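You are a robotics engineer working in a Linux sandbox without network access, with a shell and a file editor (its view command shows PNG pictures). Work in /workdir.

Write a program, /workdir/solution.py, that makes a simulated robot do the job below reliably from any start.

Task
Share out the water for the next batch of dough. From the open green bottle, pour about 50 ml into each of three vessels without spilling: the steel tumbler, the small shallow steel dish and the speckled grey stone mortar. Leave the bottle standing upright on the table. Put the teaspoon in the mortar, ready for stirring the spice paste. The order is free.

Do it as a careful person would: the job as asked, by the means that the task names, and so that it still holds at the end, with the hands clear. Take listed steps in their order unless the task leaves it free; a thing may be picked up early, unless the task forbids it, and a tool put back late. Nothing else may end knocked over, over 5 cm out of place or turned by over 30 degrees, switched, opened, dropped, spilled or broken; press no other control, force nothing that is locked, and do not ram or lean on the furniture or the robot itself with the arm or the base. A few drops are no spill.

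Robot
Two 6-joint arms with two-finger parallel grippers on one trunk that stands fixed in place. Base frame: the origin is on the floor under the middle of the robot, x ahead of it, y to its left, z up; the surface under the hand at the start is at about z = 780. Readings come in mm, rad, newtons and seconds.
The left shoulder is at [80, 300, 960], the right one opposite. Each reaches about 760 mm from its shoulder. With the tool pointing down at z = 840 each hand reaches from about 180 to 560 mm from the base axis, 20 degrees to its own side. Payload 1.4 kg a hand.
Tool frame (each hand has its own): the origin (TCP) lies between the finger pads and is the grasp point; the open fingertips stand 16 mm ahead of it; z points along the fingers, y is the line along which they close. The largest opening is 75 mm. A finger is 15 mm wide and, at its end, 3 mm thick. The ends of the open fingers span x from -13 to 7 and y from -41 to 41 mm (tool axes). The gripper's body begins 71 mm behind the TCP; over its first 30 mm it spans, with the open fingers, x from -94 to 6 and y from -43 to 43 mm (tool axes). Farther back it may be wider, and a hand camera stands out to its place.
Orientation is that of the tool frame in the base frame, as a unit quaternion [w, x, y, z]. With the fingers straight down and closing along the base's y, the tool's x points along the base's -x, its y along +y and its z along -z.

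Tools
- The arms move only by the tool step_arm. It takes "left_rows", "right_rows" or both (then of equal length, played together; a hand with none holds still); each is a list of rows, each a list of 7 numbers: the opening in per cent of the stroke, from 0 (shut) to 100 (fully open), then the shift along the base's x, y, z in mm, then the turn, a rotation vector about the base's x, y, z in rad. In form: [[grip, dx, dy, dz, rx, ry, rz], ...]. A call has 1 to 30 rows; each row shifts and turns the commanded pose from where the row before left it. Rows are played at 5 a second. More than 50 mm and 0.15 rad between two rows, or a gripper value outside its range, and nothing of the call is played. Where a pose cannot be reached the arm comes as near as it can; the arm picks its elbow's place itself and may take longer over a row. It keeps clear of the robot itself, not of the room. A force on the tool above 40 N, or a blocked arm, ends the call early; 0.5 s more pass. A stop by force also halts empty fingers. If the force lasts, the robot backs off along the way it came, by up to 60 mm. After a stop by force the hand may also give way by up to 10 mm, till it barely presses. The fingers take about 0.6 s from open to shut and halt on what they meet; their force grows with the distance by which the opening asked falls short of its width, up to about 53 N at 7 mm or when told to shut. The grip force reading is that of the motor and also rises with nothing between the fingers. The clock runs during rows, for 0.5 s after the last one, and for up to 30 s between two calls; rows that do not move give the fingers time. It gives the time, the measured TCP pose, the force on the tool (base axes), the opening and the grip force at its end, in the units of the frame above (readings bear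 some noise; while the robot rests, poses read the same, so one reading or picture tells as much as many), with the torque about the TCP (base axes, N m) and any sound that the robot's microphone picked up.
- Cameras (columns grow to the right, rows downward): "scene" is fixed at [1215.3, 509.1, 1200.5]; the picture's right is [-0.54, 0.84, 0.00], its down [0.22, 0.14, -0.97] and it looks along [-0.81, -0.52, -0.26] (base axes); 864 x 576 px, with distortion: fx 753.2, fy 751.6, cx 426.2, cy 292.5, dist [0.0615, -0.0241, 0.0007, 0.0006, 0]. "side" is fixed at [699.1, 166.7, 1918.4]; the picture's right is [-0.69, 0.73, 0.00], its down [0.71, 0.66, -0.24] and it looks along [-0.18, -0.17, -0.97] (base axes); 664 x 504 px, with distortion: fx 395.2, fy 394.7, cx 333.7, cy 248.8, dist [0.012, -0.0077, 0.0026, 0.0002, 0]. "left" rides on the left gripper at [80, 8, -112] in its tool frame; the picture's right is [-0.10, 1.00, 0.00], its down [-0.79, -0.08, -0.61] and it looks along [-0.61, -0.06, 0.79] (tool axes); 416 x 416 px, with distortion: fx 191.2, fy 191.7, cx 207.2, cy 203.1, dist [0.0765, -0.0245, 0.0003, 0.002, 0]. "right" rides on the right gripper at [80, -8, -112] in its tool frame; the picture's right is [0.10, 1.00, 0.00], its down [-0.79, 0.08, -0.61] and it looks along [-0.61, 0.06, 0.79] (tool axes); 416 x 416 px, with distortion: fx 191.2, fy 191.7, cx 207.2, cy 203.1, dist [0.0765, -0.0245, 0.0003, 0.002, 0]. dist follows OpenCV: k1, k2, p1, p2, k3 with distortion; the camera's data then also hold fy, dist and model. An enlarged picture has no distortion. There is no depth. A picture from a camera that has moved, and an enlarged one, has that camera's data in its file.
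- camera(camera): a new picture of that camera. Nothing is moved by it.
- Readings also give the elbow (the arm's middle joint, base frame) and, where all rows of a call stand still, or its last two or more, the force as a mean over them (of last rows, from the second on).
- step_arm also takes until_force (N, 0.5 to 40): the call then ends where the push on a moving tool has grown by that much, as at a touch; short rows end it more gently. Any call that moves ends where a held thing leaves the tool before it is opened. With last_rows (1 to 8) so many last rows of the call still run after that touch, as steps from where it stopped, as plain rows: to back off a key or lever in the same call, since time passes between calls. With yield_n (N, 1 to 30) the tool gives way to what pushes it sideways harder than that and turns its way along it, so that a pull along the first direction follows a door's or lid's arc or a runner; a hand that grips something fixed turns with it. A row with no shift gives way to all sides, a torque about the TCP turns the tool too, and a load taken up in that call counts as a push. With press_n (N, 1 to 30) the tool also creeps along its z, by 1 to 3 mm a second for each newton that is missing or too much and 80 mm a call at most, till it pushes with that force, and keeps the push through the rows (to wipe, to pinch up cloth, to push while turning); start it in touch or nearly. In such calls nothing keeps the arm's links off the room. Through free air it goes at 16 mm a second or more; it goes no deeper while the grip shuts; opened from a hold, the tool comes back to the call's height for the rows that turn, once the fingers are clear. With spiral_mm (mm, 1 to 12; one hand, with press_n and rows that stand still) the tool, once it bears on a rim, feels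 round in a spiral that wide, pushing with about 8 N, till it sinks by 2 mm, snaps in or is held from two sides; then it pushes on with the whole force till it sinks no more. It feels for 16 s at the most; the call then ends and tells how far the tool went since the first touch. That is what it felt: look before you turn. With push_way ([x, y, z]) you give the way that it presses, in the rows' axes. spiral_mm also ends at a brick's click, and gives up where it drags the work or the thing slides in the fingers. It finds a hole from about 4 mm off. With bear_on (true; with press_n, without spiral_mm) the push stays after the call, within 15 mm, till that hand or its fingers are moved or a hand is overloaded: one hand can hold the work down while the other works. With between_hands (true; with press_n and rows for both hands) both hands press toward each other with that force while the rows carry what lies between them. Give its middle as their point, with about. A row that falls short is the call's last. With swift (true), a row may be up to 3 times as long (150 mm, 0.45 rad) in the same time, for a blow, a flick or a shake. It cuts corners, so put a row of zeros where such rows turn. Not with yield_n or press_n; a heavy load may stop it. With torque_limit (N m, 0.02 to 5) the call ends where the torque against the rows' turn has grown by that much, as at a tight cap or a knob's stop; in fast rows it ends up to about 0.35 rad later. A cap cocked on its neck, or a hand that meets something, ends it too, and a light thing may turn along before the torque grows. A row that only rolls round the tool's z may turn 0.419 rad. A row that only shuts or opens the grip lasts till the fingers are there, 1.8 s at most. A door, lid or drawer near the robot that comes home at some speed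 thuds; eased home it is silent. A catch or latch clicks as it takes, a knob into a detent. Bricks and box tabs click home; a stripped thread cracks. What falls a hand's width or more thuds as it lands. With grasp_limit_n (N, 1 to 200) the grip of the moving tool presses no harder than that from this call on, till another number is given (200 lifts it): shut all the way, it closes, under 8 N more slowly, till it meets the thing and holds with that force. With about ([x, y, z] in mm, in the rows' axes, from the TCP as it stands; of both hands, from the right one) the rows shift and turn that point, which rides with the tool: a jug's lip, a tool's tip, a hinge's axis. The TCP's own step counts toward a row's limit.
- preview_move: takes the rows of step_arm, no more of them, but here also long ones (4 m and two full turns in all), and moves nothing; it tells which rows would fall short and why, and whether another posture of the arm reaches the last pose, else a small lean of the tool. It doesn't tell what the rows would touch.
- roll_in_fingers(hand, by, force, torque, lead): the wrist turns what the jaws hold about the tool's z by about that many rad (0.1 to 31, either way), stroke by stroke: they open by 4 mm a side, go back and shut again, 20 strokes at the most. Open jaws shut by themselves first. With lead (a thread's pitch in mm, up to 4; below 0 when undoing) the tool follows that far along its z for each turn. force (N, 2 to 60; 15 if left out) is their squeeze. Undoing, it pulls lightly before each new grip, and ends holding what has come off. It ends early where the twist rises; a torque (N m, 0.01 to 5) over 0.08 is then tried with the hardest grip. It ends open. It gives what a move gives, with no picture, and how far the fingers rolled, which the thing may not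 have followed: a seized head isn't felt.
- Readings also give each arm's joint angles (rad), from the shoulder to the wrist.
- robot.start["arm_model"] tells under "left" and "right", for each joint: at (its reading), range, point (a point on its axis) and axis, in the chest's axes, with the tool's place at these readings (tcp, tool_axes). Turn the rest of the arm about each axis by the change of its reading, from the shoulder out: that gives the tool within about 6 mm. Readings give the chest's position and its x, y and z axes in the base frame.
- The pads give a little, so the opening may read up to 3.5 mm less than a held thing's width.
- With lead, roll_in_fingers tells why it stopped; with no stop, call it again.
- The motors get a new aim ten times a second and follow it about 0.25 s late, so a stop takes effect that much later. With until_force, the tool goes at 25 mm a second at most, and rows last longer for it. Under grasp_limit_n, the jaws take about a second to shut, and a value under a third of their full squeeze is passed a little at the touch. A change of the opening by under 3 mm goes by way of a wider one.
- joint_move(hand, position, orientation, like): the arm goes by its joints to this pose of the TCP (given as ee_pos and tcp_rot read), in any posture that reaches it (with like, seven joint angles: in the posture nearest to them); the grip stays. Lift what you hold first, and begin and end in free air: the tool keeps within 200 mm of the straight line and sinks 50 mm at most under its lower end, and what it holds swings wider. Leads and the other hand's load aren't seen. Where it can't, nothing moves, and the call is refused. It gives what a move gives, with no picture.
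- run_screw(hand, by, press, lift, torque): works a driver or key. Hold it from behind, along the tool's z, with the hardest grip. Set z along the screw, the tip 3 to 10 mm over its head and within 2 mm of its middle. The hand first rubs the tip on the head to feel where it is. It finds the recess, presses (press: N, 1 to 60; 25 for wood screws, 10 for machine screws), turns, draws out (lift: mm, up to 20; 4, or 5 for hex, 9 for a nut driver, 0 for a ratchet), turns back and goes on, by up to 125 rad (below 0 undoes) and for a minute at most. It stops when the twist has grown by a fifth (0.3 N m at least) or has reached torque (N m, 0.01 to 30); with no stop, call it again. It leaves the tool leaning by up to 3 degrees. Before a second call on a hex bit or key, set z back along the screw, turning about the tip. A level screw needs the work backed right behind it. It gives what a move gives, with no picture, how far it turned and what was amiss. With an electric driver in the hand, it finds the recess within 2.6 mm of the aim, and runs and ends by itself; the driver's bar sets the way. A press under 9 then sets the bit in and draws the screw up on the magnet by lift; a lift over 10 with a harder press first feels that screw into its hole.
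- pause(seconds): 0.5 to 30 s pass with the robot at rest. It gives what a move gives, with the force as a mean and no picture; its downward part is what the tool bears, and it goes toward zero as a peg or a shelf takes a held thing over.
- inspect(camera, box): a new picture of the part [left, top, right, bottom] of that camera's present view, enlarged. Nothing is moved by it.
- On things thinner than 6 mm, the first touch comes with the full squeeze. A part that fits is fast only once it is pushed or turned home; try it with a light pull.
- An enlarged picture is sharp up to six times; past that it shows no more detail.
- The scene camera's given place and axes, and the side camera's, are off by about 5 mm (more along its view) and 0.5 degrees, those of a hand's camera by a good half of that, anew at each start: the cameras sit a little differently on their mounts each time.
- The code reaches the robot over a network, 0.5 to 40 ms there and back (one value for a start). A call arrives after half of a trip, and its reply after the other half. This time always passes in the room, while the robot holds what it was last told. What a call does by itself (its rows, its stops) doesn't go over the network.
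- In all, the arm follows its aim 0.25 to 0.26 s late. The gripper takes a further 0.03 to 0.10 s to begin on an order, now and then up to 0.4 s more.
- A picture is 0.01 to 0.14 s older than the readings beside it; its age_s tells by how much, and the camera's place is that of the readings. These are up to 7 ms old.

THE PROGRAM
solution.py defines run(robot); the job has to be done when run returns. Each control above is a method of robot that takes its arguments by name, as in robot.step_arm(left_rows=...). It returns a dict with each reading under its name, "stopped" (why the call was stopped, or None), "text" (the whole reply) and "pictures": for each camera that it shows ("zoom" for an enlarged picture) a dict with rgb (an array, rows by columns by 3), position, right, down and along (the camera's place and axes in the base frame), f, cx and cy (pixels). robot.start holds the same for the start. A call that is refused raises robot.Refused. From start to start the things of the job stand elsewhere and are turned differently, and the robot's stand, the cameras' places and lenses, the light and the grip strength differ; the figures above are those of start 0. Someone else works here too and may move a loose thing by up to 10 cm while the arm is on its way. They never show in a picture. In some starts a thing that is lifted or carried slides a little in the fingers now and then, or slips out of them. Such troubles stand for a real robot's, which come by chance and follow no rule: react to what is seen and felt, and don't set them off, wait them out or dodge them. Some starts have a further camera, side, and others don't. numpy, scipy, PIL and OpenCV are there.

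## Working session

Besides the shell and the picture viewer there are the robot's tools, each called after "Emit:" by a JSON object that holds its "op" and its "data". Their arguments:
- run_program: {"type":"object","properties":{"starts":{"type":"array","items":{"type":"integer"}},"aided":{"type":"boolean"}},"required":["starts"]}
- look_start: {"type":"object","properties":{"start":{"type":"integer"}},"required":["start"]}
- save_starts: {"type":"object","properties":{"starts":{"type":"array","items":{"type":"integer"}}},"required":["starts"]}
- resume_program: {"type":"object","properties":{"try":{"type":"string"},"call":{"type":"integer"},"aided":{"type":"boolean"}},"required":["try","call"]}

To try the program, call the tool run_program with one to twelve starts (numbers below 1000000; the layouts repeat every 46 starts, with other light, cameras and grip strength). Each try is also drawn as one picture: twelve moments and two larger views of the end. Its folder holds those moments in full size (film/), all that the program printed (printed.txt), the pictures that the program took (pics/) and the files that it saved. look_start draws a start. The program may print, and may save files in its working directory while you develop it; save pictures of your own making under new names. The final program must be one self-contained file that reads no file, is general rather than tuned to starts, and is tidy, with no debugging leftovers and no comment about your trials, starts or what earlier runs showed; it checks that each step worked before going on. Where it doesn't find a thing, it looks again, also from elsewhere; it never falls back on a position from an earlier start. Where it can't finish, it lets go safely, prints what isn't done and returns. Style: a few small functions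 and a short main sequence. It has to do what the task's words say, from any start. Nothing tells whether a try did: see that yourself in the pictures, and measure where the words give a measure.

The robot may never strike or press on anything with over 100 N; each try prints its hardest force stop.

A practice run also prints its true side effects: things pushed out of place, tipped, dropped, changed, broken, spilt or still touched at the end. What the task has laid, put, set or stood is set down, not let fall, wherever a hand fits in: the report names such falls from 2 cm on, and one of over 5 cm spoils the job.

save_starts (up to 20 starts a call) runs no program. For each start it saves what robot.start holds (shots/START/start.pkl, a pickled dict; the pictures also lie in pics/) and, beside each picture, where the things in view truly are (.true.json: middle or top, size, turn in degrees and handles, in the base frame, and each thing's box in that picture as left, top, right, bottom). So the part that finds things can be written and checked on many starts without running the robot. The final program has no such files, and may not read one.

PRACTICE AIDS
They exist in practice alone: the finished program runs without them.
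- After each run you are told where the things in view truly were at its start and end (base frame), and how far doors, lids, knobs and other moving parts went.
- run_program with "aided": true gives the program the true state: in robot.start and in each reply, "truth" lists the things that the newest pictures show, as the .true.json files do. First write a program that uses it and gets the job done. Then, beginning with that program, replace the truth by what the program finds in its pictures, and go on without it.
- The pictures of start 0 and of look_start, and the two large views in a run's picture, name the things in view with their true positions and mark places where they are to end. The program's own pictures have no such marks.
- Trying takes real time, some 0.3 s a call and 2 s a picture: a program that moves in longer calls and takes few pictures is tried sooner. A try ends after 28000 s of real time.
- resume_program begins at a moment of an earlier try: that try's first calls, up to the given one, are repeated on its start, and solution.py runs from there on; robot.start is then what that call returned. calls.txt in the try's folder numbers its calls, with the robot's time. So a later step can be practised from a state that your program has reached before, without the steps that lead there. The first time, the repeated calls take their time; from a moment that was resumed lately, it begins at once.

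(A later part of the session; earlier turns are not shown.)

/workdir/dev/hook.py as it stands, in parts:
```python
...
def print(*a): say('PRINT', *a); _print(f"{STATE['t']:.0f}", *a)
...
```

Emit:
{"op": "run_program", "data": {"starts": [9,23,7,13,3,8,11,14], "aided": true}}

```text
start 9: the program ran to its end; ended at 417 s after 314 calls; force stops 0; side effects: none; picture: runs/015_start9/film.png
truly, at the start (base frame, mm): green water bottle middle [344.0, -145.0, 907.0], turned -144.0 degrees; steel tumbler middle [675.0, -161.0, 828.0], turned -106.0 degrees; small steel dish middle [474.0, -1.0, 795.0], turned 66.0 degrees; mortar middle [444.0, -454.0, 825.0], turned 87.0 degrees; work table top [805.0, 350.0, 780.0], turned -90.0 degrees; teaspoon middle [390.0, -304.0, 787.0], turned 124.0 degrees; bottle cap middle [330.0, -40.0, 789.0], turned -90.0 degrees; striped board middle [672.0, 359.0, 788.0], turned -73.0 degrees; kitchen scale tare button middle [654.0, -455.0, 799.0], slid to -0.0 (shut 0.0, open 2.0); hanging ring middle [622.0, 513.0, 785.0], turned to -0.4 degrees (shut -1.0, open 100.0); dough strand middle [710.0, 355.0, 798.0]; kitchen scale middle [740.0, -400.0, 789.0], turned -90.0 degrees; dough scrap middle [726.0, 84.0, 794.0]; dough lump middle [780.0, 138.0, 812.0]; steel mixing bowl middle [785.0, 98.0, 821.0], turned -90.0 degrees
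truly, at the end (base frame, mm): green water bottle middle [423.0, 160.0, 907.0], turned -165.0 degrees; steel tumbler middle [675.0, -161.0, 828.0], turned -106.0 degrees; small steel dish middle [474.0, -1.0, 795.0], turned 66.0 degrees; mortar middle [444.0, -454.0, 825.0], turned 87.0 degrees; work table top [805.0, 350.0, 780.0], turned -90.0 degrees; teaspoon middle [470.0, -435.0, 854.0], turned -134.0 degrees
truly, parts that move: kitchen scale tare button slides from 0 (shut) to 2 (open) mm: -0 at the start, -0 to -0 on the way, -0 at the end; hanging ring turns from -1 (shut) to 100 (open) degrees: -0.4 at the start, -0.4 to -0.4 on the way, -0.4 at the end
417 real 1918 p c Lr Sr Sr in=True

start 23: the program ran to its end; ended at 416 s after 329 calls; force stops 0; side effects: none; picture: runs/015_start23/film.png
truly, at the start (base frame, mm): green water bottle middle [297.0, -139.0, 907.0], turned 29.0 degrees; steel tumbler middle [696.0, -178.0, 828.0], turned -156.0 degrees; small steel dish middle [391.0, 138.0, 795.0], turned -11.0 degrees; mortar middle [452.0, -314.0, 825.0], turned -57.0 degrees; teaspoon middle [309.0, -311.0, 787.0], turned 77.0 degrees; bottle cap middle [330.0, -40.0, 789.0], turned -90.0 degrees; striped board middle [672.0, 359.0, 788.0], turned -73.0 degrees; hanging ring middle [622.0, 513.0, 785.0], turned to -0.4 degrees (shut -1.0, open 100.0); dough strand middle [710.0, 355.0, 798.0]; kitchen scale tare button middle [654.0, -455.0, 799.0], slid to -0.0 (shut 0.0, open 2.0); dough scrap middle [726.0, 84.0, 794.0]; dough lump middle [780.0, 138.0, 812.0]; steel mixing bowl middle [785.0, 98.0, 821.0], turned -90.0 degrees
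truly, at the end (base frame, mm): green water bottle middle [547.0, -19.0, 907.0], turned 57.0 degrees; steel tumbler middle [696.0, -178.0, 828.0], turned -156.0 degrees; small steel dish middle [391.0, 138.0, 795.0], turned -11.0 degrees; mortar middle [452.0, -314.0, 825.0], turned -57.0 degrees; teaspoon middle [452.0, -351.0, 857.0], turned 89.0 degrees
truly, parts that move: hanging ring turns from -1 (shut) to 100 (open) degrees: -0.4 at the start, -0.4 to -0.4 on the way, -0.4 at the end; kitchen scale tare button slides from 0 (shut) to 2 (open) mm: -0 at the start, -0 to -0 on the way, -0 at the end
416 real 1884 p c LrN Lr Sr in=True

start 7: the program ran to its end; ended at 438 s after 323 calls; force stops 0; side effects: oil dish was pushed out of place; picture: runs/015_start7/film.png
truly, at the start (base frame, mm): green water bottle middle [275.0, -125.0, 907.0], turned -16.0 degrees; steel tumbler middle [625.0, -171.0, 828.0], turned 151.0 degrees; small steel dish middle [431.0, -16.0, 795.0], turned -161.0 degrees; mortar middle [452.0, -289.0, 825.0], turned -145.0 degrees; work table top [755.0, 350.0, 780.0], turned -90.0 degrees; teaspoon middle [247.0, -353.0, 787.0], turned -82.0 degrees; striped board middle [622.0, 359.0, 788.0], turned -73.0 degrees; bottle cap middle [280.0, -40.0, 789.0], turned -90.0 degrees; dough strand middle [660.0, 355.0, 798.0]; hanging ring middle [572.0, 513.0, 785.0], turned to -0.4 degrees (shut -1.0, open 100.0); kitchen scale tare button middle [604.0, -455.0, 799.0], slid to -0.0 (shut 0.0, open 2.0); dough scrap middle [676.0, 84.0, 794.0]; dough lump middle [730.0, 138.0, 812.0]; steel mixing bowl middle [735.0, 98.0, 821.0], turned -90.0 degrees; dough ring middle [778.0, 394.0, 786.0]; dough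 ring middle [785.0, 371.0, 786.0]
truly, at the end (base frame, mm): green water bottle middle [482.0, 141.0, 911.0], turned 48.0 degrees; steel tumbler middle [625.0, -171.0, 828.0], turned 151.0 degrees; small steel dish middle [485.0, 140.0, 795.0], turned 176.0 degrees; mortar middle [452.0, -289.0, 825.0], turned -145.0 degrees; work table top [755.0, 350.0, 780.0], turned -90.0 degrees; teaspoon middle [451.0, -326.0, 857.0], turned 90.0 degrees; pail lid middle [550.0, 770.0, 1048.0], turned -90.0 degrees
truly, parts that move: hanging ring turns from -1 (shut) to 100 (open) degrees: -0.4 at the start, -0.4 to -0.4 on the way, -0.4 at the end; kitchen scale tare button slides from 0 (shut) to 2 (open) mm: -0 at the start, -0 to -0 on the way, -0 at the end
99 mortar: the left arm was stopped (stopped in row 6 (left hand): the held thing left the tool; the commanded pose is now the measured one)
438 real 1906 p c Ll Sr in=True

start 13: the program ran to its end; ended at 414 s after 318 calls; force stops 0; side effects: none; picture: runs/015_start13/film.png
truly, at the start (base frame, mm): green water bottle middle [331.0, -145.0, 907.0], turned -158.0 degrees; steel tumbler middle [502.0, -56.0, 828.0], turned 142.0 degrees; small steel dish middle [514.0, 67.0, 795.0], turned 79.0 degrees; mortar middle [530.0, -442.0, 825.0], turned -27.0 degrees; work table top [805.0, 350.0, 780.0], turned -90.0 degrees; teaspoon middle [308.0, -258.0, 787.0], turned 33.0 degrees; bottle cap middle [330.0, -40.0, 789.0], turned -90.0 degrees; striped board middle [672.0, 359.0, 788.0], turned -73.0 degrees; kitchen scale tare button middle [654.0, -455.0, 799.0], slid to -0.0 (shut 0.0, open 2.0); hanging ring middle [622.0, 513.0, 785.0], turned to -0.4 degrees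 (shut -1.0, open 100.0); dough strand middle [710.0, 355.0, 798.0]; kitchen scale middle [740.0, -400.0, 789.0], turned -90.0 degrees; dough scrap middle [726.0, 84.0, 794.0]; dough lump middle [780.0, 138.0, 812.0]; steel mixing bowl middle [785.0, 98.0, 821.0], turned -90.0 degrees
truly, at the end (base frame, mm): green water bottle middle [618.0, -162.0, 907.0], turned 163.0 degrees; steel tumbler middle [502.0, -56.0, 828.0], turned 142.0 degrees; small steel dish middle [514.0, 67.0, 795.0], turned 79.0 degrees; mortar middle [530.0, -442.0, 825.0], turned -27.0 degrees; work table top [805.0, 350.0, 780.0], turned -90.0 degrees; teaspoon middle [558.0, -417.0, 857.0], turned -133.0 degrees
truly, parts that move: kitchen scale tare button slides from 0 (shut) to 2 (open) mm: -0 at the start, -0 to -0 on the way, -0 at the end; hanging ring turns from -1 (shut) to 100 (open) degrees: -0.4 at the start, -0.4 to -0.4 on the way, -0.4 at the end
414 real 1517 p c LrN Lr Sr in=True

start 3: the program ran to its end; ended at 533 s after 385 calls; force stops 0; side effects: none; picture: runs/015_start3/film.png
truly, at the start (base frame, mm): green water bottle middle [438.0, -166.0, 907.0], turned -17.0 degrees; steel tumbler middle [610.0, -122.0, 828.0], turned 150.0 degrees; small steel dish middle [389.0, 73.0, 795.0], turned -71.0 degrees; mortar middle [402.0, -458.0, 825.0], turned 102.0 degrees; work table top [805.0, 350.0, 780.0], turned -90.0 degrees; teaspoon middle [317.0, -316.0, 787.0], turned 148.0 degrees; bottle cap middle [330.0, -40.0, 789.0], turned -90.0 degrees; striped board middle [672.0, 359.0, 788.0], turned -73.0 degrees; kitchen scale tare button middle [654.0, -455.0, 799.0], slid to -0.0 (shut 0.0, open 2.0); hanging ring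 middle [622.0, 513.0, 785.0], turned to -0.4 degrees (shut -1.0, open 100.0); dough strand middle [710.0, 355.0, 798.0]; kitchen scale middle [740.0, -400.0, 789.0], turned -90.0 degrees; dough scrap middle [726.0, 84.0, 794.0]; dough lump middle [780.0, 138.0, 812.0]; steel mixing bowl middle [785.0, 98.0, 821.0], turned -90.0 degrees; dough ring middle [828.0, 394.0, 786.0]
truly, at the end (base frame, mm): green water bottle middle [567.0, -256.0, 907.0], turned 9.0 degrees; steel tumbler middle [610.0, -122.0, 828.0], turned 150.0 degrees; small steel dish middle [389.0, 73.0, 795.0], turned -71.0 degrees; mortar middle [493.0, -465.0, 825.0], turned 101.0 degrees; work table top [805.0, 350.0, 780.0], turned -90.0 degrees; teaspoon middle [525.0, -444.0, 858.0], turned -150.0 degrees; pail lid middle [600.0, 770.0, 1048.0], turned -90.0 degrees
truly, parts that move: kitchen scale tare button slides from 0 (shut) to 2 (open) mm: -0 at the start, -0 to -0 on the way, -0 at the end; hanging ring turns from -1 (shut) to 100 (open) degrees: -0.4 at the start, -0.4 to -0.4 on the way, -0.4 at the end
97 mortar: the right arm was stopped (stopped in row 2 (right hand): the held thing left the tool; the commanded pose is now the measured one)
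391 spoon: the right arm was stopped (stopped in row 6 (right hand): the held thing left the tool; the commanded pose is now the measured one)
408 spoon: the spoon has been moved
450 spoon: the mortar has been moved
459 spoon: the spoon has shifted in the fingers
533 real 1502 p c Lr Sr in=True

start 8: the program ran to its end; ended at 377 s after 294 calls; force stops 0; side effects: none; picture: runs/015_start8/film.png
truly, at the start (base frame, mm): green water bottle middle [540.0, -167.0, 907.0], turned -121.0 degrees; steel tumbler middle [690.0, -169.0, 828.0], turned 72.0 degrees; small steel dish middle [451.0, 96.0, 795.0], turned 76.0 degrees; mortar middle [458.0, -346.0, 825.0], turned -10.0 degrees; work table top [805.0, 350.0, 780.0], turned -90.0 degrees; teaspoon middle [294.0, -181.0, 787.0], turned 138.0 degrees; bottle cap middle [330.0, -40.0, 789.0], turned -90.0 degrees; striped board middle [672.0, 359.0, 788.0], turned -73.0 degrees; hanging ring middle [622.0, 513.0, 785.0], turned to -0.4 degrees (shut -1.0, open 100.0); dough strand middle [710.0, 355.0, 798.0]; kitchen scale tare button middle [654.0, -455.0, 799.0], slid to -0.0 (shut 0.0, open 2.0); dough scrap middle [726.0, 84.0, 794.0]; dough lump middle [780.0, 138.0, 812.0]; steel mixing bowl middle [785.0, 98.0, 821.0], turned -90.0 degrees
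truly, at the end (base frame, mm): green water bottle middle [342.0, 229.0, 907.0], turned -91.0 degrees; steel tumbler middle [690.0, -169.0, 828.0], turned 72.0 degrees; small steel dish middle [451.0, 96.0, 795.0], turned 76.0 degrees; mortar middle [458.0, -346.0, 825.0], turned -10.0 degrees; work table top [805.0, 350.0, 780.0], turned -90.0 degrees; teaspoon middle [468.0, -384.0, 859.0], turned 103.0 degrees
truly, parts that move: hanging ring turns from -1 (shut) to 100 (open) degrees: -0.4 at the start, -0.4 to -0.4 on the way, -0.4 at the end; kitchen scale tare button slides from 0 (shut) to 2 (open) mm: -0 at the start, -0 to -0 on the way, -0 at the end
377 real 1759 p c p c Lr Sr in=True

start 11: the program ran to its end; ended at 377 s after 286 calls; force stops 0; side effects: none; picture: runs/015_start11/film.png
truly, at the start (base frame, mm): green water bottle middle [411.0, -15.0, 907.0], turned 88.0 degrees; steel tumbler middle [601.0, -225.0, 828.0], turned -133.0 degrees; small steel dish middle [524.0, 70.0, 795.0], turned -85.0 degrees; mortar middle [412.0, -445.0, 825.0], turned 18.0 degrees; work table top [805.0, 350.0, 780.0], turned -90.0 degrees; teaspoon middle [324.0, -229.0, 787.0], turned 88.0 degrees; bottle cap middle [330.0, -40.0, 789.0], turned -90.0 degrees; striped board middle [672.0, 359.0, 788.0], turned -73.0 degrees; kitchen scale tare button middle [654.0, -455.0, 799.0], slid to -0.0 (shut 0.0, open 2.0); hanging ring middle [622.0, 513.0, 785.0], turned to -0.4 degrees (shut -1.0, open 100.0); dough strand middle [710.0, 355.0, 798.0]; kitchen scale middle [740.0, -400.0, 789.0], turned -90.0 degrees; dough scrap middle [726.0, 84.0, 794.0]; dough lump middle [780.0, 138.0, 812.0]; steel mixing bowl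 middle [785.0, 98.0, 821.0], turned -90.0 degrees
truly, at the end (base frame, mm): green water bottle middle [583.0, -62.0, 907.0], turned 73.0 degrees; steel tumbler middle [601.0, -225.0, 828.0], turned -133.0 degrees; small steel dish middle [524.0, 70.0, 795.0], turned -85.0 degrees; mortar middle [412.0, -445.0, 825.0], turned 18.0 degrees; work table top [805.0, 350.0, 780.0], turned -90.0 degrees; teaspoon middle [437.0, -431.0, 853.0], turned -152.0 degrees
truly, parts that move: kitchen scale tare button slides from 0 (shut) to 2 (open) mm: -0 at the start, -0 to -0 on the way, -0 at the end; hanging ring turns from -1 (shut) to 100 (open) degrees: -0.4 at the start, -0.4 to -0.4 on the way, -0.4 at the end
377 real 1794 p c Lr Sr in=True

start 14: the program ran to its end; ended at 380 s after 297 calls; force stops 0; side effects: none; picture: runs/015_start14/film.png
truly, at the start (base frame, mm): green water bottle middle [452.0, -117.0, 907.0], turned 10.0 degrees; steel tumbler middle [563.0, -189.0, 828.0], turned 24.0 degrees; small steel dish middle [412.0, 140.0, 795.0], turned -74.0 degrees; mortar middle [534.0, -422.0, 825.0], turned -113.0 degrees; work table top [805.0, 350.0, 780.0], turned -90.0 degrees; teaspoon middle [294.0, -398.0, 787.0], turned 127.0 degrees; bottle cap middle [330.0, -40.0, 789.0], turned -90.0 degrees; striped board middle [672.0, 359.0, 788.0], turned -73.0 degrees; kitchen scale tare button middle [654.0, -455.0, 799.0], slid to -0.0 (shut 0.0, open 2.0); hanging ring middle [622.0, 513.0, 785.0], turned to -0.4 degrees (shut -1.0, open 100.0); dough strand middle [710.0, 355.0, 798.0]; kitchen scale middle [740.0, -400.0, 789.0], turned -90.0 degrees; dough scrap middle [726.0, 84.0, 794.0]; dough lump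 middle [780.0, 138.0, 812.0]; steel mixing bowl middle [785.0, 98.0, 821.0], turned -90.0 degrees
truly, at the end (base frame, mm): green water bottle middle [553.0, -5.0, 907.0], turned 40.0 degrees; steel tumbler middle [563.0, -189.0, 828.0], turned 24.0 degrees; small steel dish middle [412.0, 140.0, 795.0], turned -74.0 degrees; mortar middle [546.0, -472.0, 825.0], turned -113.0 degrees; work table top [805.0, 350.0, 780.0], turned -90.0 degrees; teaspoon middle [584.0, -461.0, 858.0], turned -165.0 degrees
truly, parts that move: kitchen scale tare button slides from 0 (shut) to 2 (open) mm: -0 at the start, -0 to -0 on the way, -0 at the end; hanging ring turns from -1 (shut) to 100 (open) degrees: -0.4 at the start, -0.4 to -0.4 on the way, -0.4 at the end
344 spoon: the mortar has been moved
380 real 1765 p c Lr Sr in=True
```

```bash
cd /workdir && grep -vE "chest|scene|seat|joints \[|camera" runs/015_start7/log.txt | cut -c1-200 | head -70; grep -h PROBE runs/015*/log.txt | cut -d' ' -f3- > /tmp/p.txt; python3 - <<'EOF'
import numpy as np,collections
D=collections.defaultdict(list)
for l in open('/tmp/p.txt'):
    p=l.split(); r=np.array(p[4:],float); D[p[2],p[3]].append((r[1:].std(ddof=1),np.abs(np.diff(r)).max(),np.diff(r).std()))
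for k,v in D.items(): v=np.array(v); print(k,len(v),'sd rms',np.sqrt((v[:,0]**2).mean()).round(3),'max diff',v[:,1].max().round(2),np.sort(v[:,0]).round(2))
EOF
```

```text
40 survey dish [437.7 -18.1 795. ] tilt 0.0 votes 3.87 true [431.0, -16.0, 795.0] yaw -161.0 tilt 0 z [780.0, 811.0]
40 survey bottle [ 282.1 -128.1  906.8] tilt 0.0 votes 4.18 true [275.0, -125.0, 907.0] yaw -16.0 tilt 0 z [780.0, 1034.0]
40 survey tumbler [ 631.5 -172.1  827. ] tilt 0.0 votes 3.44 true [625.0, -171.0, 828.0] yaw 151.0 tilt 0 z [780.0, 875.0]
40 survey mortar [ 459.6 -290.9  823.8] tilt 0.0 votes 3.16 true [452.0, -289.0, 825.0] yaw -145.0 tilt 0 z [780.0, 870.0]
62   look_down [ 340. -350.  780.] 160 votes before None
66   look_down [ 255.6 -359.6  787.8] 70 votes before 1.470636043416893
66 seek spoon [ 256.2 -353.8  787. ] tilt 0.0 yaw -83 votes 3.07 true [247.0, -353.0, 787.0] yaw -82.0 tilt 0 z [780.0, 794.0]
83   settle l [319.2 -65.8 981.4] err(tool) [-1.4  1.  -1.1] [-0.5  0.2  0.4] bias [-0.1  0.6 -0.2  0.8  0.4  0.4]
83 examine 2.9 bottle [ 279.8 -129.9  906.8] tilt 0.0 votes 1.50 true [275.0, -125.0, 907.0] yaw -16.0 tilt 0 z [780.0, 1034.0] off [0.2 0.2 0.  0.8 2.  1.7]
86   settle l [317.8 -68.3 899.7] err(tool) [ 0.2  2.1 -0.7] [-0.2 -0.1  0.1] bias [-0.1  0.6 -0.2  0.8  0.4  0.4]
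86 examine 0.6 bottle [ 280.3 -130.3  906.8] tilt 0.0 votes 1.65 true [275.0, -125.0, 907.0] yaw -16.0 tilt 0 z [780.0, 1034.0] off [0.2 0.2 0.1 0.8 2.2 1.7]
88   settle l [304.4 -89.1 897.8] err(tool) [-0.4  0.3  0.9] [ 0.7 -0.3 -0. ] bias [-0.1  0.6 -0.2  0.8  0.4  0.4]
88 examine 0.4 bottle [ 280.7 -130.4  906.8] tilt 0.0 votes 1.30 true [275.0, -125.0, 907.0] yaw -16.0 tilt 0 z [780.0, 1034.0] off [0.2 0.2 0.1 0.7 2.3 1.8]
90   settle l [ 295.2 -105.4  896.4] err(tool) [-1.   0.1 -0.2] [ 0.7 -0.1  0.1] bias [-0.1  0.6 -0.2  0.8  0.4  0.4]
90 examine 0.6 bottle [ 281.3 -130.4  906.8] tilt 0.0 votes 1.13 true [275.0, -125.0, 907.0] yaw -16.0 tilt 0 z [780.0, 1034.0] off [0.2 0.2 0.1 0.7 2.3 1.8]
93   settle l [ 295.5 -105.5  896.4] err(tool) [-1.1 -0.2  0.1] [ 0.1 -0.4  0.1] bias [-0.2  0.5  0.3 -0.7 -0.2 -0.6]
94   settle l [ 286.9 -118.7  895. ] err(tool) [-1.4 -1.  -0.1] [ 0.2 -0.2  0.1] bias [-0.2  0.5  0.3 -0.7 -0.2 -0.6]
95   settle l [ 278.4 -132.6  890.4] err(tool) [ 1.6 -1.4  0.6] [ 0.   0.1 -0.4] bias [-0.3  0.8 -0.2 -1.  -0.4 -1. ]
97   jaws l 0 71.1 [ 279.  -133.4  890.3] err(tool) [ 1.6 -0.5  1. ] [-0.2 -0.1 -0.5] bias [-0.3  0.8 -0.2 -1.  -0.4 -1. ] call 49
99 PRINT mortar: the left arm was stopped (stopped in row 6 (left hand): the held thing left the tool; the commanded pose is now the measured one)
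102   jaws r 100 75.0 [ 298.5 -467.7 1196.4] err(tool) [ 4.8  0.7 -0.1] [-0.2  1.   0.1] bias [0. 0. 0. 0. 0. 0.] call 52
103   jaws r 100 75.0 [ 298.5 -467.7 1196.4] err(tool) [ 4.8  0.7 -0.1] [-0.2  1.   0.1] bias [0. 0. 0. 0. 0. 0.] call 53
104     waited 1.25
107   jaws l 100 74.9 [ 281.1 -137.4 1002.5] err(tool) [-5.6  0.7  2.6] [-0.  -0.3  0.7] bias [-0.3  0.8 -0.2 -1.  -0.4 -1. ] call 56
110   jaws l 100 74.9 [ 320.3  -74.6 1070.9] err(tool) [13.5  4.1  5.4] [-0.1  0.9 -1.8] bias [-0.3  0.8 -0.2 -1.  -0.4 -1. ] call 58
111   jaws l 100 74.9 [ 320.4  -74.5 1071. ] err(tool) [13.4  4.1  5.3] [-0.2  0.9 -1.8] bias [-0.3  0.8 -0.2 -1.  -0.4 -1. ] call 59
120   settle l [258.4 -74.9 978. ] err(tool) [ 1.8 -0.6  0.4] [-0.2  0.1 -0.7] bias [-0.2  0.4 -0.5 -0.7 -0.  -0.4]
120 examine 12.8 bottle [ 280.1 -129.4  906.8] tilt 0.0 votes 1.42 true [274.0, -125.0, 907.0] yaw -17.0 tilt 0 z [780.0, 1034.0] off [0.3 0.3 0.1 1.3 2.3 2.2]
123   settle l [256.2 -63.7 898.6] err(tool) [ 1.  -0.   1.8] [ 0.1 -0.1 -0.4] bias [ 0.1  0.8  0.1 -1.   0.5 -0.1]
123 examine 1.1 bottle [ 281.1 -129.   906.8] tilt 0.0 votes 1.74 true [274.0, -125.0, 907.0] yaw -17.0 tilt 0 z [780.0, 1034.0] off [0.3 0.3 0.1 1.2 2.4 2.3]
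126   settle l [265.6 -82.4 897. ] err(tool) [ 0.5  1.3 -0.4] [ 0.1 -0.7 -0.2] bias [ 0.1  0.8  0.1 -1.   0.5 -0.1]
126 examine 1.2 bottle [ 280.1 -129.7  906.8] tilt 0.0 votes 1.44 true [274.0, -125.0, 907.0] yaw -17.0 tilt 0 z [780.0, 1034.0] off [0.3 0.3 0.1 1.2 2.3 2.3]
128   settle l [ 270.  -101.5  894.1] err(tool) [ 1.3  0.1 -1.1] [ 0.1 -0.6 -0.1] bias [ 0.1  0.8  0.1 -1.   0.5 -0.1]
128 examine 0.2 bottle [ 280.1 -129.9  906.8] tilt 0.0 votes 1.18 true [274.0, -125.0, 907.0] yaw -17.0 tilt 0 z [780.0, 1034.0] off [0.3 0.3 0.1 1.1 2.2 2.4]
132   settle l [ 270.4 -102.9  893.6] err(tool) [1.7 0.1 0.4] [-0.   0.4 -0.1] bias [-0.  -0.8 -0.4  0.6  0.3  0.1]
134   settle l [ 275.4 -118.1  894.6] err(tool) [-0.9 -0.4  0.2] [ 0.2  0.  -0.1] bias [-0.1 -0.  -0.3  0.4  0.1  0.1]
135   settle l [ 280.6 -132.   889.8] err(tool) [ 2.2 -0.3 -0.6] [-0.2  0.3 -0. ] bias [-0.2  0.4 -0.4  0.3 -0.2  0.1]
137   jaws l 0 70.9 [ 280.5 -132.2  890. ] err(tool) [ 2.  -0.4 -0.4] [-0.   0.4 -0. ] bias [-0.2  0.4 -0.4  0.3 -0.2  0.1] call 83
141   settle l [ 281.5 -131.4 1020. ] err(tool) [ 2.1  0.8 -0.8] [-0.3  0.8 -0. ] bias [ 0.2 -1.5 -1.4 -2.5  0.3  0. ]
149   settle l [ 313.2 -319.   988.2] err(tool) [ 0.2 -0.6 -0.7] [ 0.3 -0.   0.3] bias [-0.1 -0.3 -0.3 -2.2  0.  -1.9]
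161 PROBE mortar -90 1.2 17 0.07 0.47 0.51 0.76 0.79 0.55 0.30
179 PROBE mortar -90 3 17 0.50 0.46 0.81 0.43 0.64 0.68 0.69
193 PROBE mortar -90 3 39 0.74 0.76 0.66 0.70 0.61 0.57 0.65
206 PROBE mortar -90 3 80 0.79 0.68 0.87 0.94 0.85 0.49 0.83
218 PROBE mortar -90 1.5 39 0.48 0.95 0.69 0.96 0.77 0.93 0.82
241 PROBE mortar -90 3 9 0.36 0.48 0.79 0.71 0.46 0.75 0.68
251   settle l [ 485.7 -200.4  976.5] err(tool) [-0.2  0.6 -0.4] [ 0.3  0.1 -0. ] bias [ 0.6 -0.7  0.1 -1.4  0.1 -1.3]
264 PROBE tumbler -90 1.2 17 0.23 0.47 0.46 0.43 0.43 0.40 0.70
281 PROBE tumbler -90 3 17 0.52 0.34 1.00 0.40 0.39 0.63 0.56
296 PROBE tumbler -90 3 39 1.05 0.63 0.77 0.65 1.09 0.67 0.80
308 PROBE tumbler -90 3 80 1.18 0.76 0.61 0.77 1.14 0.86 0.85
320 PROBE tumbler -90 1.5 39 0.39 0.42 0.54 0.69 0.83 0.97 0.94
343 PROBE tumbler -90 3 9 0.38 0.56 0.40 0.84 0.73 0.79 0.83
353   settle l [ 488.6  127.6 1019.3] err(tool) [ 2.9  0.2 -2. ] [-0.2  0.2 -0.5] bias [ 1.1 -0.5 -1.9 -3.4  1.5  0.7]
353   slid by [33.9 -9.2] -5.8 score [114. 207.]
353 grip bottle [ 475.3  138.5 1002.5] tilt 6.09 slide [32.6 -9.2] -6.3 true [470.0, 140.0, 974.0] yaw 15.0 tilt 6 z [843.0, 1105.0] | 
359   settle l [505.5 115.1 953.7] err(tool) [-7.2  1.4  1.4] [-0.2 -1.   0.6] bias [ 0.5  0.4 -1.4  0.2  1.5  1. ]
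359   slid by [19.1  3.8] 0.8 score [174. 220.]
359 grip bottle [490.8 127.9 917. ] tilt 0.72 slide [53.9 -6.1] -5.5 true [486.0, 133.0, 911.0] yaw 15.0 tilt 1 z [784.0, 1039.0] | 
365   jaws l 100 75.0 [508.6 111.8 952.1] err(tool) [ 1.2 -0.3 -0.6] [-0.7  0.1 -0.5] bias [0. 0. 0. 0. 0. 0.] call 281
367 examine 25.1 bottle [483.1 135.9 906.8] tilt 0.0 votes 1.18 true [482.0, 141.0, 911.0] yaw 48.0 tilt 0 z [784.0, 1038.0] off [0.3 0.2 0.2 1.7 2.6 2.3]
385   settle r [ 249.1 -311.   874.3] err(tool) [-1.   1.7  1.8] [-0.1  0.4 -0.6] bias [-1.   0.4 -0.6  0.9 -0.8 -1.8]
385 examine 4.1 spoon [ 253.8 -356.5  787. ] tilt 0.0 yaw -84 votes 1.38 true [247.0, -353.0, 787.0] yaw -82.0 tilt 0 z [780.0, 794.0] off [-0.1 -0.2 -0.   0.5  1.   2.2]
387   settle r [ 249.  -313.7  851.1] err(tool) [-1.2 -0.  -0. ] [-0.   0.4 -0.6] bias [-1.   0.4 -0.6  0.9 -0.8 -1.8]
387 examine 0.7 spoon [ 254.3 -357.   787. ] tilt 0.0 yaw -84 votes 1.48 true [247.0, -353.0, 787.0] yaw -82.0 tilt 0 z [780.0, 794.0] off [-0.1 -0.2 -0.   0.5  1.   2.5]
390   jaws r 40.0 29.9 [ 248.9 -314.4  850.9] err(tool) [-0.7  0.3  0.1] [-0.   0.4 -0.6] bias [-1.   0.4 -0.6  0.9 -0.8 -1.8] call 294
391   settle r [ 249.5 -315.1  809.2] err(tool) [-0.2  0.2  0.6] [ 0.   0.2 -0.4] bias [-1.   0.4 -0.6  0.9 -0.8 -1.8]
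392     z 799.6 lag -1.2 push 2.5
393     z 795.6 lag 0.8 push 5.5
394     z 795.4 lag 3.6 push 12.4
('1.2', '17') 16 sd rms 0.149 max diff 0.49 [0.07 0.07 0.08 0.1  0.1  0.1  0.11 0.15 0.16 0.16 0.17 0.18 0.19 0.19
 0.21 0.22]
('3', '17') 16 sd rms 0.175 max diff 0.77 [0.07 0.09 0.1  0.11 0.12 0.13 0.14 0.14 0.15 0.15 0.16 0.19 0.24 0.24
 0.25 0.33]
('3', '39') 16 sd rms 0.167 max diff 0.59 [0.07 0.07 0.09 0.09 0.11 0.14 0.14 0.16 0.17 0.17 0.17 0.2  0.21 0.22
 0.24 0.26]
('3', '80') 16 sd rms 0.159 max diff 0.74 [0.07 0.08 0.1  0.1  0.11 0.13 0.14 0.14 0.16 0.16 0.17 0.17 0.18 0.19
 0.24 0.26]
('1.5', '39') 16 sd rms 0.146 max diff 0.49 [0.06 0.08 0.1  0.11 0.11 0.12 0.12 0.14 0.15 0.15 0.16 0.16 0.17 0.18
 0.19 0.22]
('3', '9') 16 sd rms 0.165 max diff 0.59 [0.1  0.12 0.13 0.14 0.14 0.15 0.15 0.16 0.16 0.17 0.17 0.18 0.18 0.2
 0.2  0.25]
```

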